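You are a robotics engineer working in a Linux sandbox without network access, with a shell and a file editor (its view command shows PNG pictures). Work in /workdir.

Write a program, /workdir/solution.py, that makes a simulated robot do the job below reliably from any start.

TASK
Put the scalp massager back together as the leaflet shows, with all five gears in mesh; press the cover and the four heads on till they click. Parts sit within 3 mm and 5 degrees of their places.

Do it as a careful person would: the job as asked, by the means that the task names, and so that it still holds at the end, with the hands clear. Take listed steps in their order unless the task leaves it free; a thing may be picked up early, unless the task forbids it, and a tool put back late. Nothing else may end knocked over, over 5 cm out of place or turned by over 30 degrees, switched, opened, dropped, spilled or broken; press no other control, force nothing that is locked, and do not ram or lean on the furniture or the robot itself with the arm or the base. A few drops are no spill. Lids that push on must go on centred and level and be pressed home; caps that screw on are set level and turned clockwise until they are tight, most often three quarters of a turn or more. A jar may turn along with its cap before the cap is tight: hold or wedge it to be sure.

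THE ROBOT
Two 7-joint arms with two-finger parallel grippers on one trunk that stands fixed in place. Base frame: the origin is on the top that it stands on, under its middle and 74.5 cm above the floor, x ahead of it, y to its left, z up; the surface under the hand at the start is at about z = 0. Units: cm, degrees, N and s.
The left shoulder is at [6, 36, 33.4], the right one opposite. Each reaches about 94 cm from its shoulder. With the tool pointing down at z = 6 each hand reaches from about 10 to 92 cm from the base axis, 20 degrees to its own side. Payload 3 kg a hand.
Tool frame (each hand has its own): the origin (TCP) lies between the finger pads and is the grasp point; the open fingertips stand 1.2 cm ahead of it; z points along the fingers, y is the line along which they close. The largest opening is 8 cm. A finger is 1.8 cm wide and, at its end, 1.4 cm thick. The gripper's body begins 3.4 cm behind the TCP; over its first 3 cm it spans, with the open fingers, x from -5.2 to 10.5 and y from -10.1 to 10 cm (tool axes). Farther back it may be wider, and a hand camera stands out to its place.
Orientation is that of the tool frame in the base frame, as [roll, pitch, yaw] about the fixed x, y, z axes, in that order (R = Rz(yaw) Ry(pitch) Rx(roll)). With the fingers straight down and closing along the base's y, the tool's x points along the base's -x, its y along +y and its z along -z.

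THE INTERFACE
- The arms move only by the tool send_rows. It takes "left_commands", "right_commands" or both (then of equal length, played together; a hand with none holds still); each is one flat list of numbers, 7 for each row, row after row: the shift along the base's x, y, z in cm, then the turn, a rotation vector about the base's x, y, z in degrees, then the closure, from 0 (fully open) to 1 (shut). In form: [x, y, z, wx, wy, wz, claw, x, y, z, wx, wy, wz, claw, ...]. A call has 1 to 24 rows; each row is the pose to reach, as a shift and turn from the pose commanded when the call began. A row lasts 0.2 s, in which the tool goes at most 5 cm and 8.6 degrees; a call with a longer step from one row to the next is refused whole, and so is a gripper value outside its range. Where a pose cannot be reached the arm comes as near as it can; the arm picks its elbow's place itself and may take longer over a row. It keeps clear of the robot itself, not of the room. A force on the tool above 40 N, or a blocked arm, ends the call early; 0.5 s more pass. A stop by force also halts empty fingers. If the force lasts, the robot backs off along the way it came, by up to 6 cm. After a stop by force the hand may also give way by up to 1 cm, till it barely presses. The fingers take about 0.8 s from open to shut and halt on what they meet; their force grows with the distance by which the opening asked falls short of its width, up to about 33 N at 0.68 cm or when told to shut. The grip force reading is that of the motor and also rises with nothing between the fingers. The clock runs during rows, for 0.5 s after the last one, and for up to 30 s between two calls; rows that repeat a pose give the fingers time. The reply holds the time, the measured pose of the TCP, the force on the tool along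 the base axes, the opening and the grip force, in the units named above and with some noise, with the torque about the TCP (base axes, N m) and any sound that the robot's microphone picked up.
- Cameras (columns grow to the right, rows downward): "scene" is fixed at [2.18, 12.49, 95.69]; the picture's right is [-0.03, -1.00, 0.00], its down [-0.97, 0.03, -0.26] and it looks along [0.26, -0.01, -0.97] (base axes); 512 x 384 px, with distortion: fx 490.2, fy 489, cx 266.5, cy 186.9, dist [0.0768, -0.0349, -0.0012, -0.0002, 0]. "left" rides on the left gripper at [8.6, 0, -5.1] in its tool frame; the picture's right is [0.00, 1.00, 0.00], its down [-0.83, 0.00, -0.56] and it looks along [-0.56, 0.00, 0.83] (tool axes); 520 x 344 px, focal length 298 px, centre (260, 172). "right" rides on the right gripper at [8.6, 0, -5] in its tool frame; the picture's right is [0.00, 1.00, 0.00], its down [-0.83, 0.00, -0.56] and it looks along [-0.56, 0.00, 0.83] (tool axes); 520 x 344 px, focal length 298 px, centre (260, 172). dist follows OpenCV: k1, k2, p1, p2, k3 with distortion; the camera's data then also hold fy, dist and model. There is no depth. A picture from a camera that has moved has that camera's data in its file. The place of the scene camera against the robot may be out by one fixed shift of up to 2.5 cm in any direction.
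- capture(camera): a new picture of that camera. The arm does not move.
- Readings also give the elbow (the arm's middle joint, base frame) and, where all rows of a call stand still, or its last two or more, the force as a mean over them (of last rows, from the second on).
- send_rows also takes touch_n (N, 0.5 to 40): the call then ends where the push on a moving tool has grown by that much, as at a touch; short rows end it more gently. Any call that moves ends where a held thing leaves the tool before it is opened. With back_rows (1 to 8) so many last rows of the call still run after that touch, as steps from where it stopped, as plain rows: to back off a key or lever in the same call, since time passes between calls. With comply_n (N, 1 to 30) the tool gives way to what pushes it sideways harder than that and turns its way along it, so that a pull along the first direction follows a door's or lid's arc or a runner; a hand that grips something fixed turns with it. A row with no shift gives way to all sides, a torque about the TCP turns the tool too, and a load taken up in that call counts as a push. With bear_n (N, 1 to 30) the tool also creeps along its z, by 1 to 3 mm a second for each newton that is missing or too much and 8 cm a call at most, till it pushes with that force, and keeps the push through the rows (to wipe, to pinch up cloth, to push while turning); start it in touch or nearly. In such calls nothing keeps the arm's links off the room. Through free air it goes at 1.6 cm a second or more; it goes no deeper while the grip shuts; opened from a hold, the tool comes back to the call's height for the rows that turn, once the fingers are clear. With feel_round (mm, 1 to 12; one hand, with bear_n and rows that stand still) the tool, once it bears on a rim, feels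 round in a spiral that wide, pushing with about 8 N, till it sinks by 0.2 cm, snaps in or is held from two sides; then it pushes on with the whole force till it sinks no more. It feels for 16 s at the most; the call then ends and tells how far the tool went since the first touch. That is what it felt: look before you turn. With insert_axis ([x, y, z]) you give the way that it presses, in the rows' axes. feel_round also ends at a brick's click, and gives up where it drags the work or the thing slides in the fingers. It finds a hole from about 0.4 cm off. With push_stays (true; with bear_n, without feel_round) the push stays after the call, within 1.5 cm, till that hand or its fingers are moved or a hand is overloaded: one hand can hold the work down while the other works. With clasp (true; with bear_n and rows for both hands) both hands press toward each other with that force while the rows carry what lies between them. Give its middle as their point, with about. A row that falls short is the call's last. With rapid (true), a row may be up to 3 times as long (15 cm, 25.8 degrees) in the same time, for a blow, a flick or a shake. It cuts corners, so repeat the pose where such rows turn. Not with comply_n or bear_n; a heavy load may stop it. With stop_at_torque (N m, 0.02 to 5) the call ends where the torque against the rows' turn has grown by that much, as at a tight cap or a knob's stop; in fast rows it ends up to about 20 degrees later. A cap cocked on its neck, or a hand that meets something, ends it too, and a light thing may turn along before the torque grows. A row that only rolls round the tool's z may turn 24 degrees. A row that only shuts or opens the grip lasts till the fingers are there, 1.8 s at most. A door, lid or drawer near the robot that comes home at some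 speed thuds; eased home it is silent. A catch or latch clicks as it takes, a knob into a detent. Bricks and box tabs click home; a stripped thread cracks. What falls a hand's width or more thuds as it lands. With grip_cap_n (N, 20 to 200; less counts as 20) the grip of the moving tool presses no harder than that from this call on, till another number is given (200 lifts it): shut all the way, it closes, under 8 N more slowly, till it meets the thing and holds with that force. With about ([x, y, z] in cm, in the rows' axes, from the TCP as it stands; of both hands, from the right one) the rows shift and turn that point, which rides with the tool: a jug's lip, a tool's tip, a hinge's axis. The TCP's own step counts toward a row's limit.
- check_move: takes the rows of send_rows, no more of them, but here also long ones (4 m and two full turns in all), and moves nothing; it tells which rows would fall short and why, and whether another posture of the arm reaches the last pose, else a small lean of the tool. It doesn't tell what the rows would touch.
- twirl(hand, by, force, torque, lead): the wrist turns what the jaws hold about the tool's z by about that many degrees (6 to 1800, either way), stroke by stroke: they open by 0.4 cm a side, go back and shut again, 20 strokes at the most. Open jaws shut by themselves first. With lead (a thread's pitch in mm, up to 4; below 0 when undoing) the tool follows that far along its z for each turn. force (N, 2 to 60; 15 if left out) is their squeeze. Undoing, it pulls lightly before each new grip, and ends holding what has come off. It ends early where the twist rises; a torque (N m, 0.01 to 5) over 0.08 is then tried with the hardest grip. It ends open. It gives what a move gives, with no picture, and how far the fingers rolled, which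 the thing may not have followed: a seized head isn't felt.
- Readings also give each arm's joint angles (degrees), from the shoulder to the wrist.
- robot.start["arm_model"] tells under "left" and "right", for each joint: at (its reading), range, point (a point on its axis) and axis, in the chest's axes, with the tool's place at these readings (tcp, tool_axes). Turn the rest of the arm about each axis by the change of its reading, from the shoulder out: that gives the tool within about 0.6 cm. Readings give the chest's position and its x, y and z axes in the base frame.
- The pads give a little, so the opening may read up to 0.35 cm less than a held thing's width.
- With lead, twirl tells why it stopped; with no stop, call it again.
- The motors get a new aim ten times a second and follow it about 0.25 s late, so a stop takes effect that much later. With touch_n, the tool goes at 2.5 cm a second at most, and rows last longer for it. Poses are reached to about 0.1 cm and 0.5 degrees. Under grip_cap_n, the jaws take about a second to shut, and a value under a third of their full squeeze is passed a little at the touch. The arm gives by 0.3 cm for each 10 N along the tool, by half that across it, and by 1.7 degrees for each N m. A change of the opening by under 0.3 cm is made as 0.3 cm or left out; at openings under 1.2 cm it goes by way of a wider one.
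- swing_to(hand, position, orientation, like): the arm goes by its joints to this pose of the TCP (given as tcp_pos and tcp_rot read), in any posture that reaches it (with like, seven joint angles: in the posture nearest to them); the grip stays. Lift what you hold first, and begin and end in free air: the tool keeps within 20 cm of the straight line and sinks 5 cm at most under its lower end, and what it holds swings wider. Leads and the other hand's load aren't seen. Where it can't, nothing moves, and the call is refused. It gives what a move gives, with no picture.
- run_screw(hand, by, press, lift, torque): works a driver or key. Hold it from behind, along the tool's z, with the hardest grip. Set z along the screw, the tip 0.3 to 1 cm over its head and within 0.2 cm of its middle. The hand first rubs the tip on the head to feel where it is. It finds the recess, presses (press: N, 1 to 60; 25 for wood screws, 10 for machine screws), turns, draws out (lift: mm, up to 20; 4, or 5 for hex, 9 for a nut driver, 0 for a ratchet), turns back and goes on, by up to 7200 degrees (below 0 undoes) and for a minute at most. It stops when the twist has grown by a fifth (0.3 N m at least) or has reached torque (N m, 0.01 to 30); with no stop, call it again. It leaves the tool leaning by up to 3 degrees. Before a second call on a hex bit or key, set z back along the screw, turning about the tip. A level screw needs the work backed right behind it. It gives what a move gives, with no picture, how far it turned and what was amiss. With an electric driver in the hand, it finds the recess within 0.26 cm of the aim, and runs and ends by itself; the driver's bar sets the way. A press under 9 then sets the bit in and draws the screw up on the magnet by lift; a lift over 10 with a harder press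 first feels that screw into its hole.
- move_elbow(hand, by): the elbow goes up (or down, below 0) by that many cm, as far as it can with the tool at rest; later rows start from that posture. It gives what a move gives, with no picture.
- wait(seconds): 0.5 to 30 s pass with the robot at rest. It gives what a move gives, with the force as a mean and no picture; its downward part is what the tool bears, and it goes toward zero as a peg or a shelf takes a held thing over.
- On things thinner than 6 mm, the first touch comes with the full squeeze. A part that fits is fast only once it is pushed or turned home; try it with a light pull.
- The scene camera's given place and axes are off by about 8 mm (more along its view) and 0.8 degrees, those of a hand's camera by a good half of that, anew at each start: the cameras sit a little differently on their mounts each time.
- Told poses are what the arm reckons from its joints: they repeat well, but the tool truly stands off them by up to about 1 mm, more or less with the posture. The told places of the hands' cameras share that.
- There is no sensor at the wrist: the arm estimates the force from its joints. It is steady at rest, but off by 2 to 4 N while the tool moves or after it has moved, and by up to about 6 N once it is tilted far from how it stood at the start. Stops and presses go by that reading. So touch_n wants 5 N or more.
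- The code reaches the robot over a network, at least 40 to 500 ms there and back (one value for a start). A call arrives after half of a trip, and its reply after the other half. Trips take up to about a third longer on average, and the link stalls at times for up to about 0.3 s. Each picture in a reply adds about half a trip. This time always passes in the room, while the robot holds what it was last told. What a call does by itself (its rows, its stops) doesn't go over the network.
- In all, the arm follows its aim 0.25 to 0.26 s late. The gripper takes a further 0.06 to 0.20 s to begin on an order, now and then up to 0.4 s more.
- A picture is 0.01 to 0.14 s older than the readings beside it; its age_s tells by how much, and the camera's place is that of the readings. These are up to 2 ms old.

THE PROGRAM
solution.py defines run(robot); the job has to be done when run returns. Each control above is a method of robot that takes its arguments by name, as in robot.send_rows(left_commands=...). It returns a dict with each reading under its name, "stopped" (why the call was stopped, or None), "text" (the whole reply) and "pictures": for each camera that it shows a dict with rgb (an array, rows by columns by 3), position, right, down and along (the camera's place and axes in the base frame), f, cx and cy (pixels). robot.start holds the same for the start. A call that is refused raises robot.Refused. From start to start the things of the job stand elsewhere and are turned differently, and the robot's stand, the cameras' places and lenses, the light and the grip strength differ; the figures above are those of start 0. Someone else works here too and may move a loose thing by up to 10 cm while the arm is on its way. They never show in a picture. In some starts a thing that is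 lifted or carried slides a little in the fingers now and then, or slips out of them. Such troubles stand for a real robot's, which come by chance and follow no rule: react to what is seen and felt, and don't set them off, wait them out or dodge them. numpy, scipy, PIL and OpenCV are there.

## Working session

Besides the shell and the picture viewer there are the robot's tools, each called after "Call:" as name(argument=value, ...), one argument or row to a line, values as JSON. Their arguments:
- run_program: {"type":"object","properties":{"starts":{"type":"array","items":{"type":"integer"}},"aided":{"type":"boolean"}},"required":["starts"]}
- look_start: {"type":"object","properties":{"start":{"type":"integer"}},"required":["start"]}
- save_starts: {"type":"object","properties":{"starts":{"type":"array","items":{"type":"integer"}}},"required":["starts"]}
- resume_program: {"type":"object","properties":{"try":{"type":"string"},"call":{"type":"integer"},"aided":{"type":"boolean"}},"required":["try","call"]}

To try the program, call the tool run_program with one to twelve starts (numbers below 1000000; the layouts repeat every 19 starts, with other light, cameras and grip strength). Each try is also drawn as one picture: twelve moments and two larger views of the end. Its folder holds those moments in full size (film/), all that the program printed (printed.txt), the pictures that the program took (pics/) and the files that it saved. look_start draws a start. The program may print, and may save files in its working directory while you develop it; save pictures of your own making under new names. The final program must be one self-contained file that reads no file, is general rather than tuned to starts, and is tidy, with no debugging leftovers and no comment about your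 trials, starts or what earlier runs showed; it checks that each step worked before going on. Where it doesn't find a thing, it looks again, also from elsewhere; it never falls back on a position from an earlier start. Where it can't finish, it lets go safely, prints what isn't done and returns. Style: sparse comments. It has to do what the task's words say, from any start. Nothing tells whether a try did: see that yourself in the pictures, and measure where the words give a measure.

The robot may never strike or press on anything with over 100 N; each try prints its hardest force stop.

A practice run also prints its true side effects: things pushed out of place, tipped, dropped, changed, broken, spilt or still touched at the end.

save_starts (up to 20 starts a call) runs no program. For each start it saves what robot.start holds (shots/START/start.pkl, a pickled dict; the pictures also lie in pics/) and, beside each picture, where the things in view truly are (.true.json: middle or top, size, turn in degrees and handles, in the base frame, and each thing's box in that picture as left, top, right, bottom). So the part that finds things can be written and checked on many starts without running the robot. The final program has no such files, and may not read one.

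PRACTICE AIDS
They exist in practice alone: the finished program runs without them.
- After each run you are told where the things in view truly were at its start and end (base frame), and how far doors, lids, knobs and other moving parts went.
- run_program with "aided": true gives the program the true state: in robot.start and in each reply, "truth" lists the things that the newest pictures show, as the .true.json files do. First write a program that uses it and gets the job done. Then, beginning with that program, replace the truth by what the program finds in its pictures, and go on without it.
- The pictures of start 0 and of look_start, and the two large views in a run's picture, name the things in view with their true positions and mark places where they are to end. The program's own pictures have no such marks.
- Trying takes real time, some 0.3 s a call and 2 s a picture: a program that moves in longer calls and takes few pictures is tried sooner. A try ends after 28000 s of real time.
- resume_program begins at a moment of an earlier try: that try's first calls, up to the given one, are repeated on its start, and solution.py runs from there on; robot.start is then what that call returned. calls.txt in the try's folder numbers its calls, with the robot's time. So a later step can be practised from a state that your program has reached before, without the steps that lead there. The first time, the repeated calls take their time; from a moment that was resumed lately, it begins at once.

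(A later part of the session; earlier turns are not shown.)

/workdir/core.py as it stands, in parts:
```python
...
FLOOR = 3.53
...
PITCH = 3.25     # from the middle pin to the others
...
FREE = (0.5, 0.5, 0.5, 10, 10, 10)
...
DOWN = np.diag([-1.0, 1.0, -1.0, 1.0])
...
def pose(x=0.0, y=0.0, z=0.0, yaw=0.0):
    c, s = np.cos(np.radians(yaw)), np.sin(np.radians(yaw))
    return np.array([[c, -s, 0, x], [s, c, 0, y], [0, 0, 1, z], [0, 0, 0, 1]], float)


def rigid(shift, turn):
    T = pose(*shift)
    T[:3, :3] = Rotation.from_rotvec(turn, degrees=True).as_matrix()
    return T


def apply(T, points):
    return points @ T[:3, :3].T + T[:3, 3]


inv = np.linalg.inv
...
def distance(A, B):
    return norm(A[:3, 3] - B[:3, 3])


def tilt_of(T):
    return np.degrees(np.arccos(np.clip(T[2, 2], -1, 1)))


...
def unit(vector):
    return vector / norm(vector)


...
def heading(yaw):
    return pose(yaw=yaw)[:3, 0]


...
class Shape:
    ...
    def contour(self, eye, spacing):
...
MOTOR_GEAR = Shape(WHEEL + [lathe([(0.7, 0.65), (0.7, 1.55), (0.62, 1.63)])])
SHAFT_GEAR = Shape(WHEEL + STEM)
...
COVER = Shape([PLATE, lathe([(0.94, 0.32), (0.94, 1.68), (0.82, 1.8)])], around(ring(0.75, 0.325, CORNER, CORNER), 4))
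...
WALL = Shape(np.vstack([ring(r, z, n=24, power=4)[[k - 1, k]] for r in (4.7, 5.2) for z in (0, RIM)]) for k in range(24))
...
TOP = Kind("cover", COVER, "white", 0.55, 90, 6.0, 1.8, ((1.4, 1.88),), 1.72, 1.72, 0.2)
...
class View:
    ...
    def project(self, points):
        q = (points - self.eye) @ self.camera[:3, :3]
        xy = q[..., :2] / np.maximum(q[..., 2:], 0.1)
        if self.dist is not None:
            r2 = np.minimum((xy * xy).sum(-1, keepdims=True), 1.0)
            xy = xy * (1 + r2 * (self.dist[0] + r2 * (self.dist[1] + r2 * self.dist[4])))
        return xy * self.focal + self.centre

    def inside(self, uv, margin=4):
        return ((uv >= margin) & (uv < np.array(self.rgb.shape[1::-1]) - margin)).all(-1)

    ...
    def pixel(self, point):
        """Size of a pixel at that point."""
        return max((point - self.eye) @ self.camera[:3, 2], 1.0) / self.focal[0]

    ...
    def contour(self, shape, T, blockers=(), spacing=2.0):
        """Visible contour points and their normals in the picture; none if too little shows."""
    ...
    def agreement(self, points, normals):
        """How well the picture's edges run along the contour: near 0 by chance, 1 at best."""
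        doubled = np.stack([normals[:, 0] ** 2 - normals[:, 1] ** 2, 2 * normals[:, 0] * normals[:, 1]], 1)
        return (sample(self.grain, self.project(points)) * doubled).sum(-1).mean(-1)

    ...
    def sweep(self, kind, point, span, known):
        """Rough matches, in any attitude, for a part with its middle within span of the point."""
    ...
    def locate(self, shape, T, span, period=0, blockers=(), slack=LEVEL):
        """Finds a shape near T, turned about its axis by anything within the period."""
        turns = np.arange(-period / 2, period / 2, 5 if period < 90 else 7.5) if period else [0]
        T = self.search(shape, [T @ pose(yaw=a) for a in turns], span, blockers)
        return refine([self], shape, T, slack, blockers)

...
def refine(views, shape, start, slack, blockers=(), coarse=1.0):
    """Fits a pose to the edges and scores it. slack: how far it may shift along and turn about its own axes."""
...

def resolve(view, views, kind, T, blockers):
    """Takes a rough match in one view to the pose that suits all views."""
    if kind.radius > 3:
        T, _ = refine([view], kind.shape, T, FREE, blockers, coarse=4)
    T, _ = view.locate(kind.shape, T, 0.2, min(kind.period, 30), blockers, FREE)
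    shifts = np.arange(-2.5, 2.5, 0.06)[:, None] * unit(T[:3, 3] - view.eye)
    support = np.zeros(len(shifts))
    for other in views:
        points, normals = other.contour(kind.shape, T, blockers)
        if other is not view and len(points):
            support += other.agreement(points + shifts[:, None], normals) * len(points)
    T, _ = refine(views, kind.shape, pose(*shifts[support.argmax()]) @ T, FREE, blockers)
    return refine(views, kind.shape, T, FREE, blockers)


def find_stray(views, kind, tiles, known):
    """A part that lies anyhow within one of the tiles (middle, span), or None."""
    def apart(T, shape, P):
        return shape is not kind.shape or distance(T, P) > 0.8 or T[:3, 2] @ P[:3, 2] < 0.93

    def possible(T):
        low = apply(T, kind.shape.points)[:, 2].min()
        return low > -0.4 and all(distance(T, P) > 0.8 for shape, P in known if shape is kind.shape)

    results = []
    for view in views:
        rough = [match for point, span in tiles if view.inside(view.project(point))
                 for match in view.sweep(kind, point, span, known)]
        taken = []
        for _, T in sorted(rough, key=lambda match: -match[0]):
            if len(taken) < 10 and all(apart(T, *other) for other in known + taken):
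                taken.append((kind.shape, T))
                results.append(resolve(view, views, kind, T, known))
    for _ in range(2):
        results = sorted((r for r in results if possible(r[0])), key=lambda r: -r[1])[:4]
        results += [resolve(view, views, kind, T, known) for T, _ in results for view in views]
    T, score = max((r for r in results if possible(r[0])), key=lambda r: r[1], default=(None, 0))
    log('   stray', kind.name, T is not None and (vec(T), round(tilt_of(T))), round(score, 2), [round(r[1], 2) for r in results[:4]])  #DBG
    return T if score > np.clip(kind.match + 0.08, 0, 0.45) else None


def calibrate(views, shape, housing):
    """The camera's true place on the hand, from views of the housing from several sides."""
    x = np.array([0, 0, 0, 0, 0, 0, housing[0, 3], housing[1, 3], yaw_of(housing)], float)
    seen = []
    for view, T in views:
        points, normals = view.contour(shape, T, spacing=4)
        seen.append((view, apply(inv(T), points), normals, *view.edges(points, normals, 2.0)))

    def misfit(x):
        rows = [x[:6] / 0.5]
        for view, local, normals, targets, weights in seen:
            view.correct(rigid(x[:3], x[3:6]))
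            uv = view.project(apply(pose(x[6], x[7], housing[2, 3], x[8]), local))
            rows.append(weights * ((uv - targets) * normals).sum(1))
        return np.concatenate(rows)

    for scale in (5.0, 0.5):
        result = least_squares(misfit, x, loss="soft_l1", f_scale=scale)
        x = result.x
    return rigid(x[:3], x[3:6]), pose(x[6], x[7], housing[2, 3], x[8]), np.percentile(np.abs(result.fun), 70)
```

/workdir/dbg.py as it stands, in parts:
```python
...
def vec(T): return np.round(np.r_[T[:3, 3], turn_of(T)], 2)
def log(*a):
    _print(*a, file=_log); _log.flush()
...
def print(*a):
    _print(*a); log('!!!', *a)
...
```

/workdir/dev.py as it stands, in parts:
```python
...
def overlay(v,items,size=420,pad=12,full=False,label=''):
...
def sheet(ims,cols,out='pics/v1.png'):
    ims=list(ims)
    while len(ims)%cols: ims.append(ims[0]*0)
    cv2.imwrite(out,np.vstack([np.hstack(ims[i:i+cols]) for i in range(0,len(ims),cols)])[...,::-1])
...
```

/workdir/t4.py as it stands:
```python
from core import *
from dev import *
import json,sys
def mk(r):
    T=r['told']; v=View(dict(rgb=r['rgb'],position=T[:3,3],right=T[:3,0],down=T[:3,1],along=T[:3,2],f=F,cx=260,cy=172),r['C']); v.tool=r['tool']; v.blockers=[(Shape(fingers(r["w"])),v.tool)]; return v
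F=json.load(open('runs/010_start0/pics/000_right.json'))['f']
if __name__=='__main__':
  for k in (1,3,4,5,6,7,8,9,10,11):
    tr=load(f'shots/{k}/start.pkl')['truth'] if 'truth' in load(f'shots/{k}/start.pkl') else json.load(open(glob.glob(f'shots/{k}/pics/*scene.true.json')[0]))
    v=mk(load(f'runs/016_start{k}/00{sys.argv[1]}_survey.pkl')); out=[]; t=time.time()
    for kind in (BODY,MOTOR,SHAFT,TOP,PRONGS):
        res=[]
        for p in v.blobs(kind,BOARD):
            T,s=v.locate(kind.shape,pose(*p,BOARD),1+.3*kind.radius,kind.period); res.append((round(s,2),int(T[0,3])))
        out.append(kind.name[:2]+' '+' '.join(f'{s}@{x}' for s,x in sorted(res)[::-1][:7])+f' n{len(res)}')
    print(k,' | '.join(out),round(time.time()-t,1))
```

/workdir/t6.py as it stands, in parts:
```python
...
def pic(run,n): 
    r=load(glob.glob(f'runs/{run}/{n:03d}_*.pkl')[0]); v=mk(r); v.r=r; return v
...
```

```bash
cd /workdir && python3 an.py 022 | cut -c1-230; grep -n -A60 'cover right' runs/022_start9/log.txt | head -130 | cut -c1-220
```

```text
022_start17 m 1.01 0.10|s 0.06|s 0.09|s 1.08 0.15|s 0.14|c 0.17 F22|h 0.93 0.59 F8|h 0.91 0.62 F7|h 1.14 0.74 F8|h 0.96 0.58 F6
   min fouc0.81 fouh0.58 foum0.42 fous0.39 helc0.74 helh0.5 helm0.38 hels0.36 hou0.92 houc0.75 houh0.64 houm0.95 hous0.9 insc0.78 insh0.54 insm0.47 inss0.43
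   cal right [ 0.09 -0.7 0.58 -0.22 -0.33 -0.58] [32.76 14.43 0.95 0. 0. 0.15] 0.22
   [27 misaim t=136.9] s slid held [ -0.13 0.05 -2.58 0. -0. -41.76] 0.4 w 1.18 | was [-0.25, 0.05, -2.49, 0.0, -0.0, -41.89]
   [36 circle t=191.5] s inspect [ 0.09 -0.06 -0.28 -0.86 0.17 0.94] 0.52 motor gear 0
   [36 circle t=191.5] s inspect [ 0.13 -0.03 -0.22 -0.25 0.15 -0.46] 0.58 shaft gear 0
   [36 circle t=191.5] s inspect [ 0.08 -0.01 -0.26 -1.26 -1.49 1.3 ] 0.58 shaft gear 1
   [36 circle t=191.5] s inspect [ 0.09 -0.07 -0.21 -0.01 -0.49 0.29] 0.55 shaft gear 2
   [46 misaim t=251.1] h slid held [ -0.02 0.05 -1.64 0. -0. -34.79] 0.78 w 2.5 | was [0.0, 0.04, -1.64, 0.0, -0.0, -44.29]
022_start2 m 0.07|s 1.00 0.10|s 0.13|s 0.99 0.08|sL 1.00 0.06|c|c 0.22 F22|h 0.77 F9|h 0.70 F7|h 0.74 F7|h 0.98 0.59 F6
   min fouc0.05 fouh0.53 foum0.45 fous0.38 helc0.72 helh0.52 helm0.43 hels0.39 hou0.97 houc0.83 houh0.65 houm0.95 hous0.92 insc0.51 insh0.59 insm0.45 inss0.5
   cal right [-0.45 0.05 0.26 -0.24 0.01 0.48] [34.63 14.86 0.95 0. 0. 0.3 ] 0.18
   [22 misaim t=112.9] s slid held [ -0.04 -0.06 -2.64 -0. 0. -105. ] 0.46 w 1.18 | was [0.05, -0.05, -2.46, -0.0, 0.0, -104.13]
   cal left [-0.19 -0.42 0.65 -0.03 -0.38 0.03] [34.74 15.05 0.95 0. 0. 1.31] 0.22
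   [40 circle t=229.9] s inspect [ 0.09 -0.07 -0.25 -0.27 -0.8 -1.96] 0.55 motor gear 0
   [40 circle t=229.9] s inspect [ 0.07 0.01 -0.25 0.05 -2.38 0.38] 0.57 shaft gear 1
   [42 fetch t=238.6] !!! Trying again: the cover is not where it was.  <- found [ 45.51 -0.98 0.95 0. 0. -40.47] 0.05 moved [ 0.32 0.03 -0. -0. 0. -44.78]
   [46 circle t=258.1] c inspect [ 0.08 -0.08 -0.25 -0.61 -0.71 -3.08] 0.57 motor gear 0
   [46 circle t=258.1] c inspect [ 0.06 0. -0.25 -0.73 -2.17 0.13] 0.58 shaft gear 1
   [47 circle t=266.8] c inspect [ 0.08 -0.09 -0.28 -1.1 -0.21 -2.92] 0.58 motor gear 0
   [47 circle t=266.8] c inspect [ 0.12 -0.01 -0.22 0.02 -0.22 -0.46] 0.6 shaft gear 0
   [47 circle t=266.8] c inspect [ 0.07 0.01 -0.26 -0.18 -2.49 0.13] 0.59 shaft gear 1
   [47 circle t=266.8] c inspect [ 0.06 -0.06 -0.21 -0.62 -0.76 -1.56] 0.55 shaft gear 2
022_start5 m 0.10|s|s 1.06 0.11|s 0.07|s 0.14|sL 1.01 0.09|c 0.17 F20|h 0.83 0.57 F7|h 0.73 F8|h 0.96 0.54 F7|h 0.72 F9
   min fouc0.86 fouh0.59 foum0.4 fous0.01 helc0.77 helh0.59 helm0.46 hels0.44 hou0.97 houc0.82 houh0.73 houm0.97 hous0.93 insc0.84 insh0.63 insm0.45 inss0.5
   cal right [-0.4 -0.15 -0.15 -0.04 0.35 -0.87] [34.68 14.47 0.95 0. 0. -0.63] 0.22
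   [13 fetch t=69.2] !!! Trying again: the shaft gear is not where it was.  <- found [37.35 27.1 0.95 0. -0. -5.42] 0.01 moved [ 0.47 0.2 0. -0. -0. -4.57]
   [17 circle t=88.1] s inspect [ 0.11 -0.06 -0.3 -1.03 -1.03 -0.1 ] 0.58 motor gear 0
   cal left [0.32 0.34 0.48 0.23 0.09 0.01] [34.56 14.55 0.95 0. 0. -2.26] 0.16
   [47 circle t=265.9] s inspect [ 0.09 -0.06 -0.28 -1.37 -0.75 2.06] 0.59 motor gear 0
   [47 circle t=265.9] s inspect [ 0.07 0.01 -0.22 -0.68 -1.86 0.14] 0.6 shaft gear 1
022_start9 m 0.93 0.05|s 0.98 0.06|s 1.00 0.03|s 1.13 0.16|s 0.98 0.04|c|c|c
   min fouc0.44 foum0.4 fous0.45 helc0.69 helm0.44 hels0.43 hou0.97 houc0.0 houm0.94 hous0.91 insc0.43 insm0.45 inss0.47
   cal right [-0.3 0.17 0.31 -0.29 -0.39 0.23] [31.42 15.13 0.95 0. 0. 5.54] 0.15
   [27 misaim t=146.3] s slid held [ -0.04 -0.05 -2.87 -0. -0. -75.23] 0.43 w 1.16 | was [0.0, -0.05, -2.55, -0.0, -0.0, -76.35]
   [36 circle t=208.0] s inspect [ 0.11 -0.08 -0.3 -0.71 -1.3 -4.68] 0.56 motor gear 0
   [36 circle t=208.0] s inspect [ 0.1 -0.04 -0.23 -0.36 -0.01 -0.07] 0.58 shaft gear 0
   [36 circle t=208.0] s inspect [ 0.07 -0.04 -0.25 -0.34 -1.53 -1.45] 0.55 shaft gear 1
   [42 misaim t=231.6] !!! Trying again: the housing is not where it was.  <- housing [31.81 14.48 0.95 0. 0. 5.99] 0.0
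   [50 circle t=274.2] c inspect [ 0.1 -0.08 -0.28 -1.01 -0.94 -4.16] 0.58 motor gear 0
   [50 circle t=274.2] c inspect [ 0.1 -0.03 -0.22 -0.24 -0.07 0.22] 0.58 shaft gear 0
   [50 circle t=274.2] c inspect [ 0.07 -0.04 -0.24 -0.16 -2. -1.65] 0.56 shaft gear 1
   [53 circle t=314.8] c inspect [ 0.1 -0.08 -0.29 -0.61 -1.23 -4.1 ] 0.55 motor gear 0
   [53 circle t=314.8] c inspect [ 0.1 -0.03 -0.21 -0.28 0.09 0.29] 0.6 shaft gear 0
   [53 circle t=314.8] c inspect [ 0.07 -0.04 -0.26 -1.26 -1.78 -1.68] 0.56 shaft gear 1
   [53 circle t=314.8] c inspect [ 0.11 -0.06 -0.12 -0.24 0.37 -3.14] 0.49 shaft gear 3
   [56 fetch t=327.9] !!! Trying again: the cover slipped out of the fingers.  <- > right 333.1 at [32.14 16.91 11.79] for [31.51 15.36 11.77] w 0.0 ['stopped in row 8 (right hand): the held thing left the tool; the commanded pose
   [62 circle t=356.4] c inspect [ 0.09 -0.07 -0.26 -0.68 -0.77 -4.56] 0.58 motor gear 0
   [62 circle t=356.4] c inspect [ 0.07 -0.04 -0.25 -0.85 -1.66 -2.5 ] 0.56 shaft gear 1
   [62 circle t=356.4] c inspect [ 0.12 -0.06 -0.15 0.03 0.35 -3.36] 0.5 shaft gear 3
   [63 circle t=394.5] c inspect [ 0.09 -0.08 -0.25 -0.96 -1.34 -4.95] 0.55 motor gear 0
   [63 circle t=394.5] c inspect [ 0.07 -0.03 -0.23 -0.7 -2.39 -1.89] 0.55 shaft gear 1
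   [63 circle t=394.5] c inspect [ 0.06 -0.07 -0.21 -0.52 -0.24 -0.16] 0.56 shaft gear 2
   [65 fetch t=401.9] !!! Trying again: the cover is not where it was.  <- found [46.56 13.65 6.66 6.11 50.5 23.33] 0.44 moved [-0.34 -0.45 -0.48 0.04 -0.12 21.26]
   [71 circle t=426.6] c inspect [ 0.09 -0.08 -0.26 -0.5 -1.23 -4.46] 0.58 motor gear 0
   [71 circle t=426.6] c inspect [ 0.07 -0.03 -0.24 -0.64 -1.39 -1.76] 0.56 shaft gear 1
   [74 circle t=469.9] c inspect [ 0.09 -0.06 -0.22 0.02 -1.18 -4.45] 0.57 motor gear 0
   [74 circle t=469.9] c inspect [ 0.07 -0.04 -0.25 -0.73 -1.76 -2.13] 0.58 shaft gear 1
   [74 circle t=469.9] !!! Trying again: neither hand can get at a cover.  <- inspect [ 0.1 -0.04 -0.09 0.01 -0.1 -2.37] 0.49 shaft gear 3
   [80 circle t=493.0] c inspect [ 0.08 -0.05 -0.21 -0.38 -0.69 -4.5 ] 0.57 motor gear 0
   [80 circle t=493.0] c inspect [ 0.07 -0.04 -0.25 -1.41 -1.12 -1.64] 0.55 shaft gear 1
   [81 circle t=531.0] c inspect [ 0.09 -0.08 -0.26 -0.99 -1.16 -4.53] 0.57 motor gear 0
   [81 circle t=531.0] c inspect [ 0.07 -0.04 -0.26 -0.84 -1.87 -1.68] 0.58 shaft gear 1
   [81 circle t=531.0] !!! Trying again: neither hand can get at a cover.  <- inspect [ 0.09 -0.05 -0.11 -0.13 0.45 -2.93] 0.49 shaft gear 3
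   [87 circle t=554.3] c inspect [ 0.1 -0.09 -0.3 -0.46 -1.14 -4.69] 0.57 motor gear 0
   [87 circle t=554.3] c inspect [ 0.06 -0.05 -0.25 -0.95 -1.02 -2.34] 0.57 shaft gear 1
   [88 circle t=592.3] c inspect [ 0.07 -0.05 -0.21 -0.29 -0.29 -4.44] 0.55 motor gear 0
   [88 circle t=592.3] c inspect [ 0.07 -0.04 -0.27 -1.27 -1.33 -1.28] 0.57 shaft gear 1
   [88 circle t=592.3] !!! Trying again: neither hand can get at a cover.  <- inspect [ 0.11 -0.05 -0.11 -0.41 -0.08 -2.65] 0.49 shaft gear 3
   [94 circle t=615.4] c inspect [ 0.08 -0.07 -0.24 -0.76 -0.33 -4.42] 0.59 motor gear 0
   [94 circle t=615.4] c inspect [ 0.07 -0.04 -0.25 -0.86 -1.88 -1.54] 0.55 shaft gear 1
   [94 circle t=615.4] c inspect [ 0.06 -0.07 -0.22 -0.07 -0.41 -0.35] 0.55 shaft gear 2
   [95 circle t=653.3] c inspect [ 0.1 -0.07 -0.25 -0.83 -1.19 -4.27] 0.57 motor gear 0
   [95 circle t=653.3] c inspect [ 0.06 -0.03 -0.23 -1.18 -1.45 -2.21] 0.58 shaft gear 1
   [95 circle t=653.3] !!! Trying again: neither hand can get at a cover.  <- inspect [ 0.11 -0.05 -0.1 -0.16 0.12 -2.7 ] 0.5 shaft gear 3
   [101 circle t=675.8] c inspect [ 0.08 -0.06 -0.24 -0.49 -0.64 -4.31] 0.57 motor gear 0
   [101 circle t=675.8] c inspect [ 0.06 -0.04 -0.22 -1.01 -0.95 -2.42] 0.55 shaft gear 1
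   [102 circle t=713.9] c inspect [ 0.08 -0.06 -0.22 -0.49 -0.55 -4.54] 0.55 motor gear 0
   [102 circle t=713.9] c inspect [ 0.07 -0.05 -0.29 -1.42 -1.38 -1.34] 0.55 shaft gear 1
   [102 circle t=713.9] !!! Trying again: neither hand can get at a cover.  <- inspect [ 0.09 -0.04 -0.08 -0.25 -0.04 -2.63] 0.48 shaft gear 3
   [108 circle t=736.3] c inspect [ 0.1 -0.08 -0.28 -0.36 -1.48 -4.48] 0.56 motor gear 0
   [108 circle t=736.3] c inspect [ 0.07 -0.03 -0.26 -0.75 -1.39 -2.82] 0.54 shaft gear 1
   [109 circle t=774.4] c inspect [ 0.08 -0.07 -0.23 -0.57 -0.64 -4.31] 0.57 motor gear 0
   [109 circle t=774.4] c inspect [ 0.07 -0.04 -0.26 -0.65 -1.91 -1.54] 0.55 shaft gear 1
   [109 circle t=774.4] !!! Trying again: neither hand can get at a cover.  <- inspect [ 0.12 -0.06 -0.14 -0.23 0.08 -2.52] 0.47 shaft gear 3
   [115 circle t=797.5] c inspect [ 0.1 -0.07 -0.26 -0.94 -1.36 -4.28] 0.58 motor gear 0
   [115 circle t=797.5] c inspect [ 0.1 -0.03 -0.22 -0.41 0.05 0.19] 0.5 shaft gear 0
   [115 circle t=797.5] c inspect [ 0.07 -0.02 -0.23 0.69 -2.67 -1.3 ] 0.56 shaft gear 1
   [116 circle t=835.5] c inspect [ 0.09 -0.06 -0.24 -0.01 -0.6 -4.76] 0.59 motor gear 0
   [116 circle t=835.5] c inspect [ 0.07 -0.04 -0.24 -0.98 -1.78 -1.55] 0.56 shaft gear 1
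   [116 circle t=835.5] c inspect [ 0.12 -0.06 -0.15 -0.03 0.13 -3.36] 0.5 shaft gear 3
   [116 circle t=835.5] !!! Trying again: neither hand can get at a cover.  <- inspect [ 0.12 -0.06 -0.15 -0.03 0.13 -3.36] 0.5 shaft gear 3
   [116 circle t=835.5] !!! Not in place: cover, head, head, head, head  <- !!! Trying again: neither hand can get at a cover.
123:cover right [43.43  0.17  0.95  0.    0.    9.54] True
124-  [37 fetch t=211.7]
125-   found [43.43  0.23  0.95  0.   -0.    9.56] 0.93 moved [ 0.    0.06  0.    0.   -0.    0.02]
126-  [38 fetch t=216.5]
127-   found [43.41  0.24  0.95 -0.   -0.    9.54] 0.86 moved [-0.01  0.01  0.   -0.   -0.   -0.02]
128-  [39 fetch t=221.0]
129-   held [ 0.01 -0.07 -1.66 -0.   -0.    0.09] 0.72 w 1.75
130-  [40 misaim t=226.9]
131-   held [ 0.03 -0.05 -1.71 -0.   -0.    0.16] 0.71 w 1.75
132-   housing [31.48 15.3   0.95  0.    0.    6.45] 0.96
133-   hover 3.8 off [-0.08  0.02 -0.04  0.1  -0.25 -0.29] gap 0.63
134-  [41 misaim t=229.2]
135-   held [ 0.03 -0.05 -1.71 -0.   -0.    0.14] 0.78 w 1.75
136-   housing [31.07 15.46  0.95  0.    0.    5.99] 0.83
137-   hover 2.1 off [ 0.33 -0.14 -0.01  0.09 -0.27  0.17] gap 0.63
138-  [42 misaim t=231.6]
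139-   held [ 0.03 -0.05 -1.71 -0.   -0.    0.15] 0.78 w 1.75
140-   housing [31.81 14.48  0.95  0.    0.    5.99] 0.0
141-!!! Trying again: the housing is not where it was.
142-  [43 lookouts t=236.6]
143-   find_housing [31.21 15.51  0.95  0.    0.   16.29] 0.7
144-   housing [31.21 15.51  0.95  0.    0.   16.29] 0.0
145-  [44 set_down t=238.1]
146-   held [ 0.03 -0.05 -1.71 -0.   -0.    0.16] 0.69 w 1.75
147-   set down [39.   32.    1.   -0.   -0.    0.16] tilt 0 lean 0
148-  [45 lookouts t=255.0]
149-   find_housing [31.51 15.31  0.95 -0.    0.    6.52] 0.98
150-   housing [31.51 15.31  0.95  0.    0.    6.47] 0.91
151-survey [31.51 15.31  0.95  0.    0.    6.47] leaflet [51.08 17.04  0.95  0.    0.    5.54] [('h', 26.3, -4.9), ('h', 32.6, 2.7), ('h', 33.3, -4.2), ('h', 25.6, 2.0)]
152-  [46 lookouts t=259.0]
153-survey [31.51 15.31  0.95  0.    0.    6.47] leaflet [51.08 17.04  0.95  0.    0.    5.54] [('h', 26.3, -4.9), ('h', 32.6, 2.7), ('h', 33.3, -4.2), ('h', 25.6, 2.0)]
154-  [47 lookouts t=262.0]
155-survey [31.51 15.31  0.95  0.    0.    6.47] leaflet [51.08 17.04  0.95  0.    0.    5.54] [('h', 26.3, -4.9), ('h', 32.6, 2.7), ('h', 33.3, -4.2), ('h', 25.6, 2.0)]
156-  [48 circle t=265.0]
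157-  [49 circle t=269.5]
158-  [50 circle t=274.2]
159-   housing [31.48 15.31  0.95 -0.    0.    6.41] 0.97
160-   inspect [ 0.1  -0.08 -0.28 -1.01 -0.94 -4.16] 0.58 motor gear 0
161-   inspect [ 0.1  -0.03 -0.22 -0.24 -0.07  0.22] 0.58 shaft gear 0
162-   inspect [ 0.07 -0.04 -0.24 -0.16 -2.   -1.65] 0.56 shaft gear 1
163-   inspect [ 0.06 -0.07 -0.2  -0.27 -1.18 -0.  ] 0.57 shaft gear 2
164-   inspect [ 0.1  -0.04 -0.11  0.13  0.5  -2.53] 0.5 shaft gear 3
165-  [51 circle t=285.9]
166-  [52 circle t=289.1]
167-   stray cover (array([38.98, 31.95,  0.95, -0.19, -0.53, 90.04]), 1) 0.93 [0.93, 0.93, 0.93, 0.73]
168-  [53 circle t=314.8]
169-   housing [31.48 15.3   0.95 -0.    0.    6.43] 0.97
170-   inspect [ 0.1  -0.08 -0.29 -0.61 -1.23 -4.1 ] 0.55 motor gear 0
171-   inspect [ 0.1  -0.03 -0.21 -0.28  0.09  0.29] 0.6 shaft gear 0
172-   inspect [ 0.07 -0.04 -0.26 -1.26 -1.78 -1.68] 0.56 shaft gear 1
173-   inspect [ 0.04 -0.05 -0.15 -0.06  0.13 -0.16] 0.55 shaft gear 2
174-   inspect [ 0.11 -0.06 -0.12 -0.24  0.37 -3.14] 0.49 shaft gear 3
175-   grasp right 15 1 gap 1.44 cost -1.71 w 1.88 yaw 0 lean 0 rel 0
176:cover right [38.98 31.96  0.95 -0.   -0.   90.04] True
177-  [54 fetch t=318.5]
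178-   found [38.99 31.92  0.95  0.   -0.   90.08] 0.93 moved [-0.04 -0.01  0.   -0.   -0.    0.04]
179-  [55 fetch t=323.3]
180-   found [38.99 31.95  0.95 -0.   -0.   90.04] 0.87 moved [ 0.03  0.    0.   -0.   -0.   -0.04]
181-  [56 fetch t=327.9]
182-   held [-0.05 -0.06 -1.74 -0.   -0.   89.96] 0.77 w 1.75
183-   > right 333.1 at [32.14 16.91 11.79] for [31.51 15.36 11.77] w 0.0 ['stopped in row 8 (right hand): the held thing left the tool; the commanded pose is now the measured one']
184-!!! Trying again: the cover slipped out of the fingers.
185-  [57 lookouts t=337.0]
186-   find_housing [31.51 15.27  0.95 -0.    0.    6.32] 0.81
187-   housing [31.51 15.28  0.95  0.    0.    6.35] 0.71
188-survey [31.51 15.28  0.95  0.    0.    6.35] leaflet [51.08 17.04  0.95  0.    0.    5.54] [('h', 26.3, -5.0), ('h', 25.6, 2.0), ('h', 33.3, -4.3), ('h', 32.6, 2.7)]
189-  [58 lookouts t=341.1]
190-survey [31.51 15.28  0.95  0.    0.    6.35] leaflet [51.08 17.04  0.95  0.    0.    5.54] [('h', 26.3, -5.0), ('h', 25.6, 2.0), ('h', 33.3, -4.3), ('h', 32.6, 2.7)]
191-  [59 lookouts t=344.4]
192-survey [31.51 15.28  0.95  0.    0.    6.35] leaflet [51.08 17.04  0.95  0.    0.    5.54] [('h', 26.3, -5.0), ('h', 25.6, 2.0), ('h', 33.3, -4.3), ('h', 32.6, 2.7)]
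193-  [60 circle t=347.4]
194-  [61 circle t=351.9]
195-  [62 circle t=356.4]
196-   housing [31.47 15.34  0.95 -0.    0.    6.45] 0.72
197-   inspect [ 0.09 -0.07 -0.26 -0.68 -0.77 -4.56] 0.58 motor gear 0
198-   inspect [ 0.05 -0.01 -0.09  0.1   0.1   1.23] 0.45 shaft gear 0
199-   inspect [ 0.07 -0.04 -0.25 -0.85 -1.66 -2.5 ] 0.56 shaft gear 1
200-   inspect [ 0.05 -0.07 -0.19 -0.39 -0.47 -0.05] 0.57 shaft gear 2
201-   inspect [ 0.12 -0.06 -0.15  0.03  0.35 -3.36] 0.5 shaft gear 3
202-   stray cover (array([46.33, 15.11,  6.66, -5.77, 49.21, -2.17]), 50) 0.85 [0.85, 0.82, 0.82, 0.82]
203-  [63 circle t=394.5]
204-   housing [31.5  15.31  0.95  0.    0.    6.45] 0.73
205-   inspect [ 0.09 -0.08 -0.25 -0.96 -1.34 -4.95] 0.55 motor gear 0
206-   inspect [ 0.08 -0.02 -0.14  0.11 -0.06  0.39] 0.47 shaft gear 0
207-   inspect [ 0.07 -0.03 -0.23 -0.7  -2.39 -1.89] 0.55 shaft gear 1
208-   inspect [ 0.06 -0.07 -0.21 -0.52 -0.24 -0.16] 0.56 shaft gear 2
209-   inspect [ 0.09 -0.05 -0.07 -0.38 -0.27 -2.65] 0.48 shaft gear 3
210-   grasp right 21 1 gap 2.59 cost -1.97 w 1.88 yaw 7 lean 3 rel 52
211:cover right [46.33 15.11  6.66 -5.77 49.21 -2.17] False
212-  [64 fetch t=398.3]
213-   found [47.1  14.15  6.69 -3.35 50.5   3.5 ] 0.55 moved [ 0.56 -0.97  0.53 -0.19  1.04  6.01]
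214-  [65 fetch t=401.9]
215-   found [46.56 13.65  6.66  6.11 50.5  23.33] 0.44 moved [-0.34 -0.45 -0.48  0.04 -0.12 21.26]
216-!!! Trying again: the cover is not where it was.
217-  [66 lookouts t=407.4]
218-   find_housing [31.51 15.3   0.95 -0.    0.    6.58] 0.81
219-   housing [31.51 15.31  0.95  0.    0.    6.75] 0.71
220-survey [31.51 15.31  0.95  0.    0.    6.75] leaflet [51.08 17.04  0.95  0.    0.    5.54] [('h', 33.2, -4.2), ('h', 25.6, 2.0), ('h', 26.3, -4.9), ('h', 32.6, 2.7)]
221-  [67 lookouts t=411.4]
222-survey [31.51 15.31  0.95  0.    0.    6.75] leaflet [51.08 17.04  0.95  0.    0.    5.54] [('h', 33.2, -4.2), ('h', 25.6, 2.0), ('h', 26.3, -4.9), ('h', 32.6, 2.7)]
223-  [68 lookouts t=414.4]
224-survey [31.51 15.31  0.95  0.    0.    6.75] leaflet [51.08 17.04  0.95  0.    0.    5.54] [('h', 33.2, -4.2), ('h', 25.6, 2.0), ('h', 26.3, -4.9), ('h', 32.6, 2.7)]
225-  [69 circle t=417.5]
226-  [70 circle t=422.0]
227-  [71 circle t=426.6]
228-   housing [31.46 15.33  0.95  0.    0.    6.46] 0.73
229-   inspect [ 0.09 -0.08 -0.26 -0.5  -1.23 -4.46] 0.58 motor gear 0
230-   inspect [ 0.07 -0.03 -0.17  0.01  0.38 -0.17] 0.47 shaft gear 0
231-   inspect [ 0.07 -0.03 -0.24 -0.64 -1.39 -1.76] 0.56 shaft gear 1
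232-   inspect [ 0.05 -0.07 -0.2  -0.22  0.   -0.03] 0.54 shaft gear 2
233-   inspect [ 0.09 -0.04 -0.07 -0.15 -0.12 -2.85] 0.49 shaft gear 3
234-  [72 circle t=432.5]
235-  [73 circle t=437.0]
236-   stray cover (array([  56.77,   20.98,    6.19, -168.04,    9.29,   20.57]), 163) 0.48 [0.48, 0.47, 0.39, 0.31]
237-   stray cover (array([ 32.56,  21.65,   5.34,  88.66,  94.3 , -49.88]), 122) 0.83 [0.82, 0.82, 0.82, 0.7]
238-  [74 circle t=469.9]
239-   housing [31.47 15.32  0.95  0.    0.    6.48] 0.72
240-   inspect [ 0.09 -0.06 -0.22  0.02 -1.18 -4.45] 0.57 motor gear 0
241-   inspect [ 0.03 -0.01 -0.04  0.29 -0.16  0.76] 0.45 shaft gear 0
242-   inspect [ 0.07 -0.04 -0.25 -0.73 -1.76 -2.13] 0.58 shaft gear 1
243-   inspect [ 0.05 -0.06 -0.19 -0.14 -0.16 -0.53] 0.53 shaft gear 2
244-   inspect [ 0.1  -0.04 -0.09  0.01 -0.1  -2.37] 0.49 shaft gear 3
245-!!! Trying again: neither hand can get at a cover.
246-  [75 lookouts t=473.6]
247-   find_housing [31.48 15.3   0.95  0.    0.    6.5 ] 0.79
248-   housing [31.48 15.31  0.95  0.    0.    6.43] 0.7
249-survey [31.48 15.31  0.95  0.    0.    6.43] leaflet [51.08 17.04  0.95  0.    0.    5.54] [('h', 33.2, -4.2), ('h', 26.3, -4.9), ('h', 32.5, 2.7), ('h', 25.6, 2.1)]
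250-  [76 lookouts t=477.6]
251-survey [31.48 15.31  0.95  0.    0.    6.43] leaflet [51.08 17.04  0.95  0.    0.    5.54] [('h', 33.2, -4.2), ('h', 26.3, -4.9), ('h', 32.5, 2.7), ('h', 25.6, 2.1)]
252-  [77 lookouts t=480.8]
```

View /workdir/runs/022_start9/film.png

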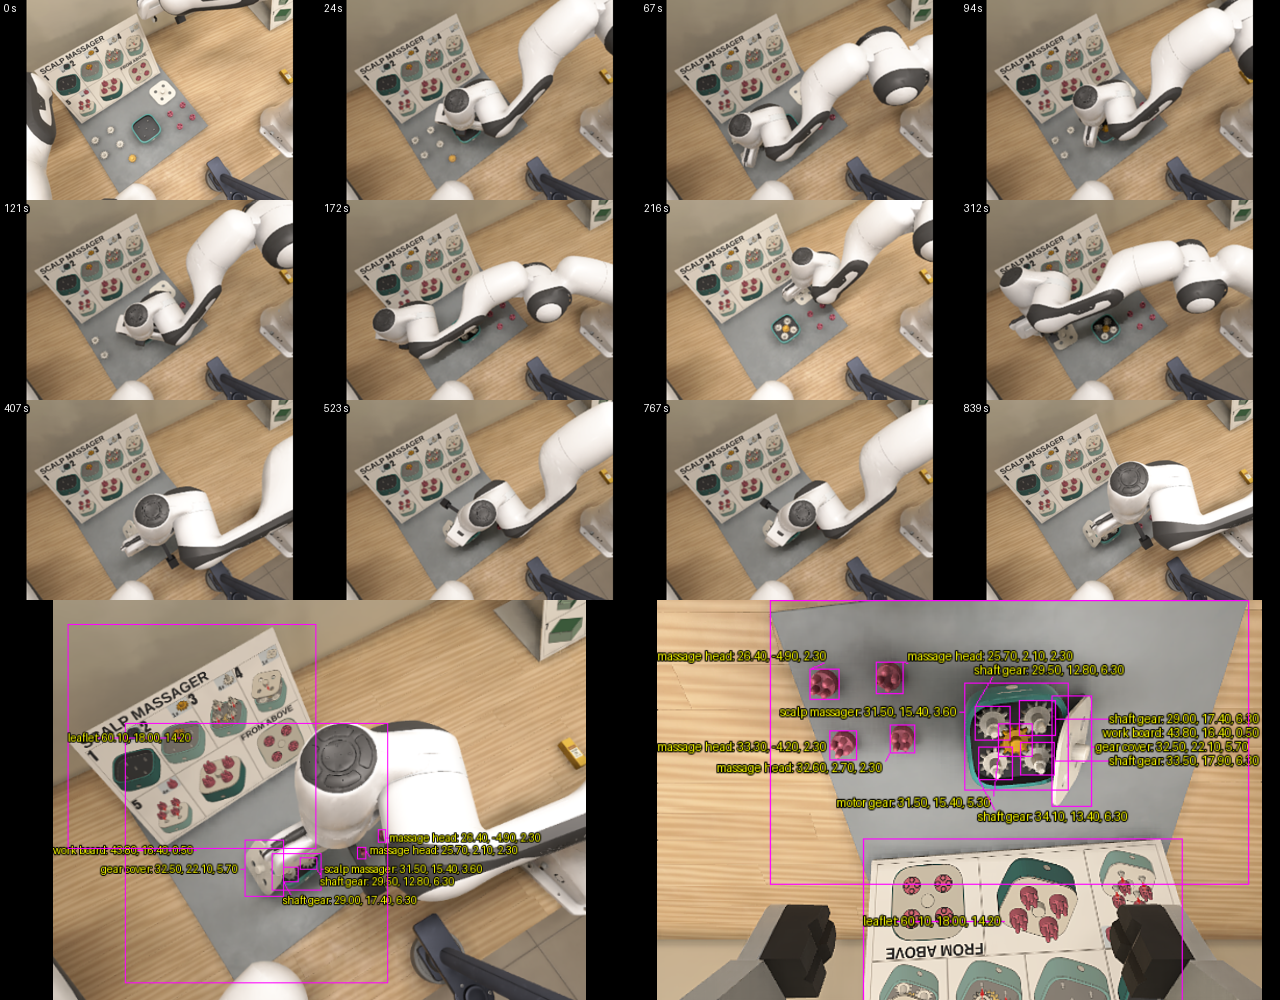

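```bash
cd /workdir && cat sh1.py t6.py dev.py t13.py | head -150; python3 sh1.py runs/022_start9 3 40 41 42 60 61 62
```

```text
import sys,glob,pickle,cv2,numpy as np
d=sys.argv[1]; ids=sys.argv[3:]; cols=int(sys.argv[2]); ims=[]
for i in ids:
    f=glob.glob(f'{d}/{int(i):03d}_*.pkl')[0]; r=pickle.load(open(f,'rb')); im=r['rgb'][::-1,::-1]
    im=cv2.resize(np.ascontiguousarray(im[0:260,110:410]),None,fx=1.4,fy=1.4,interpolation=cv2.INTER_CUBIC)
    cv2.putText(im,f.split('/')[-1],(3,14),0,.5,(255,255,0),1); ims.append(im)
while len(ims)%cols: ims.append(ims[0]*0)
cv2.imwrite('pics/v1.png',np.vstack([np.hstack(ims[i:i+cols]) for i in range(0,len(ims),cols)])[...,::-1])
from t4 import *
K={k.name:k for k in (MOTOR,SHAFT,TOP,PRONGS)}
def pic(run,n): 
    r=load(glob.glob(f'runs/{run}/{n:03d}_*.pkl')[0]); v=mk(r); v.r=r; return v
if __name__=='__main__':
  ims=[]
  for run,n,p in (('018_start1',13,(37.4,26.9,.95,-1)),('018_start2',19,(44.1,27.5,.95,22))):
    v=pic(run,n); ims.append(overlay(v,[(SHAFT_GEAR,pose(*p),[])],size=520,full=True))
  v=pic('018_start2',46); ims.append(overlay(v,[(COVER,v.tool@DOWN@pose(-.11,-.14,-1.73,4.37),[])],size=520,full=True))
  sheet([i[80:440] for i in ims],3)
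import pickle, glob, time, numpy as np, cv2
from scipy.spatial.transform import Rotation
np.set_printoptions(suppress=True,linewidth=200,precision=3)
def load(f): return pickle.load(open(f,'rb'))
def overlay(v,items,size=420,pad=12,full=False,label=''):
    uvs=[v.project(v.contour(sh,T,bl,spacing=2.5)[0]) for sh,T,bl in items]
    uv=np.vstack(uvs+[np.zeros((0,2))])
    if full or len(uv)==0: c=np.array([260,172]); k=260
    else: c=(uv.min(0)+uv.max(0))/2; k=(uv.max(0)-uv.min(0)).max()/2+pad
    g=np.linspace(k,-k,size); X,Y=np.meshgrid(g+c[0],g+c[1])
    im=cv2.remap(v.rgb,X.astype(np.float32),Y.astype(np.float32),cv2.INTER_CUBIC).astype(float)
    im=np.clip(im/np.percentile(im,99.8)*255,0,255).astype(np.uint8)
    for u,col in zip(uvs,[(0,255,0),(0,120,255),(255,255,0),(255,0,255)]*9):
        for p in (k-(u-c))/(2*k)*(size-1): cv2.circle(im,(int(round(p[0])),int(round(p[1]))),1 if k<100 else 0,col,-1)
    cv2.putText(im,label,(3,14),0,.45,(255,255,0),1)
    return im
def sheet(ims,cols,out='pics/v1.png'):
    ims=list(ims)
    while len(ims)%cols: ims.append(ims[0]*0)
    cv2.imwrite(out,np.vstack([np.hstack(ims[i:i+cols]) for i in range(0,len(ims),cols)])[...,::-1])
def vec(T): return np.r_[T[:3,3],Rotation.from_matrix(T[:3,:3]).as_rotvec(degrees=True)]
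from t6 import *
import re,core
def cases(pat):
    for f in sorted(glob.glob(f'runs/{pat}*/log.txt')):
        run=f.split('/')[1]; L=open(f).read().split('\n'); st=load(f'runs/{run}/state.pkl'); k=0
        for i,l in enumerate(L):
            if l.startswith('DROP'):
                ns=[int(x.split('[')[1].split()[0]) for x in L[i+1:i+8] if 'run t=' in x][:3]
                yield run,k,K[re.match(r'DROP ([a-z ]+) \[',l)[1]],[pic(run,n) for n in ns],st; k+=1
ims=[];prev=[]
for run,k,kind,views,st in cases(sys.argv[1]):
    t=time.time()
    if k==0: prev=[]
    cov=len(st['fitted'])>5; H=st['H']; fit=[(K[n].shape,H@s) for n,s in st['fitted']]
    H,_=refine(views,LID if cov else OPENING,views[0].locate(LID if cov else OPENING,H,1)[0],LEVEL)
    fit=[(K[n].shape,H@s) for n,s in st['fitted']]
    known=fit+[(HOUSING if cov else WALL,H)]
    if k==0: prev=[]
    prev=[(sh,refine(views,sh,T,FREE,known)[0]) for sh,T in prev]; known+=prev
    tiles=[(apply(H,np.array([x,y,(RIM+.3 if cov else FLOOR)+1.6])),2.6) for x in (-2.4,2.4) for y in (-2.4,2.4)]
    tiles+=[(apply(H,8.2*heading(a)+[0,0,1.4]),2.8) for a in range(0,360,36)]
    core.vec=lambda T: apply(T,np.array([0,0,kind.height/2])).round(1); core.log=lambda *a: msg.append(a); msg=[]
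    T=find_stray(views,kind,tiles,known)
    print(run[4:],k,*msg[0][2:],round(time.time()-t),flush=True)
    if T is not None:
        prev.append((kind.shape,T)); v=max(views,key=lambda v:len(v.contour(kind.shape,T,known)[0]))
        ims.append(overlay(v,[(kind.shape,T,known)],size=200,label=f'{run[9:]}.{k}'))
sheet(ims,9,sys.argv[2])
```

View /workdir/pics/v1.png

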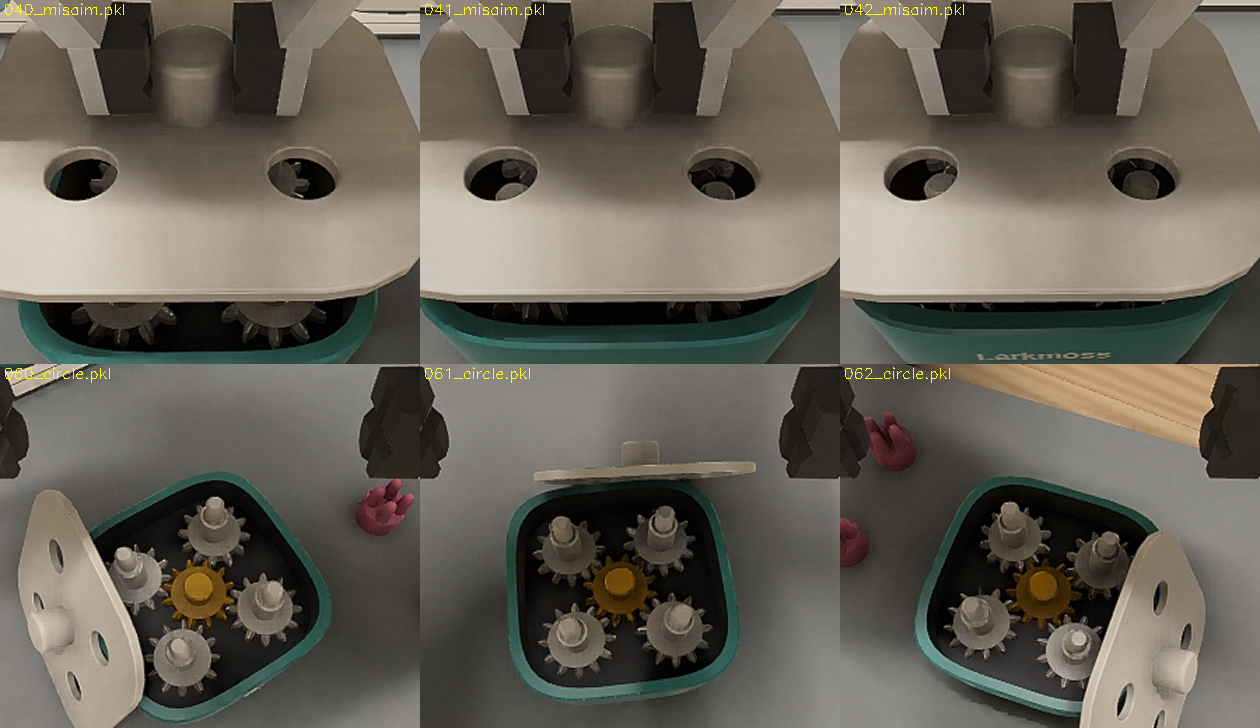

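```bash
cd /workdir && cat t4.py | head -20 && python3 - <<'E'
import re
s=open('core.py').read()
old=s[s.index("def resolve(view, views"):s.index("def calibrate(views, shape, housing):")]
new='''def resolve(view, views, kind, T, blockers):
    """Takes a rough match in one view to the pose that suits all views; it scores less if little of it shows."""
    shape = kind.shape
    if kind.radius > 3:
        T, _ = refine([view], shape, T, FREE, blockers, coarse=4)
    T, _ = view.locate(shape, T, 0.2, min(kind.period, 30), blockers, FREE)
    shifts = np.arange(-2.5, 2.5, 0.06)[:, None] * unit(T[:3, 3] - view.eye)
    support = np.zeros(len(shifts))
    for other in views:
        points, normals = other.contour(shape, T, blockers)
        if other is not view and len(points):
            support += other.agreement(points + shifts[:, None], normals) * len(points)
    T = pose(*shifts[support.argmax()]) @ T
    for _ in range(2):
        T, score = refine(views, shape, T, FREE, blockers)
    shown = sum(len(v.contour(shape, T, blockers)[0]) for v in views)
    whole = sum(len(shape.contour(apply(inv(T), v.eye), 2 * v.pixel(T[:3, 3]))[0]) for v in views)
    return T, score * min(1, 2.5 * shown / (whole + 1))


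def find_stray(views, kind, tiles, known):
    """A part that lies anyhow within one of the tiles (middle, span), or None."""
    def apart(T, shape, P):
        return shape is not kind.shape or distance(T, P) > 0.8 or T[:3, 2] @ P[:3, 2] < 0.93

    def possible(T):
        low = apply(T, kind.shape.points)[:, 2].min()
        return low > -0.4 and all(distance(T, P) > 0.8 for shape, P in known if shape is kind.shape)

    def best(count):
        return sorted((r for r in results if possible(r[0])), key=lambda r: -r[1])[:count]

    results = []
    for view in views:
        rough = [match for point, span in tiles if view.inside(view.project(point))
                 for match in view.sweep(kind, point, span, known)]
        taken = []
        for _, T in sorted(rough, key=lambda match: -match[0]):
            if len(taken) < 10 and all(apart(T, *other) for other in known + taken):
                taken.append((kind.shape, T))
                results.append(resolve(view, views, kind, T, known))
    overturned = pose(z=kind.shape.clouds[0][:, 2].max()) @ DOWN
    for count, change in ((4, pose()), (2, overturned), (2, pose())):
        results += [resolve(view, views, kind, T @ change, known) for T, _ in best(count) for view in views]
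    log('   stray', kind.name, [(vec(T), round(tilt_of(T)), round(score, 2)) for T, score in best(1)], [round(r[1], 2) for r in best(12)[::3]])  #DBG
    return next((T for T, score in best(1) if score > min(kind.match + 0.08, 0.45)), None)


'''
open('core.py','w').write(s.replace(old,new))
E
cat > t15.py <<'E'
from t6 import *
import core
core.vec=lambda T: vec(T).round(1); core.log=print
run='022_start9'
H=pose(31.48,15.31,.95,6.45)
fit=[(MOTOR_GEAR,H@pose(z=FLOOR,yaw=11))]+[(SHAFT_GEAR,H@pose(*PITCH*heading(45+90*k)[:2],FLOOR,0)) for k in range(4)]
known=[(WALL,H)]+fit
for ns in ((60,61,62),(69,70,71)):
    views=[pic(run,n) for n in ns]
    t=time.time()
    tiles=[(apply(H,np.array([x,y,1.4])),9) for x in (-8.1,8.1) for y in (-8.1,8.1)]+[(apply(H,np.array([x,y,7])),9) for x in (-8.1,8.1) for y in (-8.1,8.1)]
    T=find_stray(views,TOP,tiles,known); print(time.time()-t)
E
export OMP_NUM_THREADS=1 OPENBLAS_NUM_THREADS=1; python3 t15.py
```

```text
from core import *
from dev import *
import json,sys
def mk(r):
    T=r['told']; v=View(dict(rgb=r['rgb'],position=T[:3,3],right=T[:3,0],down=T[:3,1],along=T[:3,2],f=F,cx=260,cy=172),r['C']); v.tool=r['tool']; v.blockers=[(Shape(fingers(r["w"])),v.tool)]; return v
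F=json.load(open('runs/010_start0/pics/000_right.json'))['f']
if __name__=='__main__':
  for k in (1,3,4,5,6,7,8,9,10,11):
    tr=load(f'shots/{k}/start.pkl')['truth'] if 'truth' in load(f'shots/{k}/start.pkl') else json.load(open(glob.glob(f'shots/{k}/pics/*scene.true.json')[0]))
    v=mk(load(f'runs/016_start{k}/00{sys.argv[1]}_survey.pkl')); out=[]; t=time.time()
    for kind in (BODY,MOTOR,SHAFT,TOP,PRONGS):
        res=[]
        for p in v.blobs(kind,BOARD):
            T,s=v.locate(kind.shape,pose(*p,BOARD),1+.3*kind.radius,kind.period); res.append((round(s,2),int(T[0,3])))
        out.append(kind.name[:2]+' '+' '.join(f'{s}@{x}' for s,x in sorted(res)[::-1][:7])+f' n{len(res)}')
    print(k,' | '.join(out),round(time.time()-t,1))
   stray cover [(array([ 32.6,  21.6,   5.4,  88.7,  94.3, -49.9]), 122, 0.82)] [0.82, 0.82, 0.82, 0.78]
44.40814828872681
   stray cover [(array([ 32.6,  21.7,   5.3,  88.6,  94.3, -49.9]), 122, 0.83)] [0.83, 0.83, 0.83, 0.79]
45.894797801971436
```

```bash
cd /workdir && cat > t15.py <<'E'
from t6 import *
import core
run='022_start9'
H=pose(31.48,15.31,.95,6.45)
fit=[(MOTOR_GEAR,H@pose(z=FLOOR,yaw=11))]+[(SHAFT_GEAR,H@pose(*PITCH*heading(45+90*k)[:2],FLOOR,0)) for k in range(4)]
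known=[(WALL,H)]+fit
views=[pic(run,n) for n in (60,61,62)]
T=rigid([32.56,21.65,5.34],[88.66,94.3,-49.88]); print(T[:3,2])
ims=[overlay(v,[(COVER,T,known)],size=330) for v in views]
F_=T@pose(z=.32)@DOWN; print(F_[:3,2])
for v in views:
    T2,s=resolve(v,views,TOP,F_,known); print(vec(T2),tilt_of(T2),s, apply(T2,COVER.points)[:,2].min())
ims+=[overlay(v,[(COVER,T2,known)],size=330) for v in views]
sheet(ims,3)
E
export OMP_NUM_THREADS=1 OPENBLAS_NUM_THREADS=1; python3 t15.py
```

```text
[ 0.046 -0.85  -0.525]
[-0.046  0.85   0.525]
[ 32.592  21.366   5.174 -43.986 -46.171 -78.564] 58.27966066360284 0.7818270172823323 0.8481520234279651
[ 32.619  21.129   5.707 -42.925 -45.491 -79.224] 57.09964646918076 0.580316576215432 1.4372005680078042
[ 32.592  21.366   5.174 -43.988 -46.169 -78.561] 58.27931921971461 0.7814295786278423 0.8478162125603923
```

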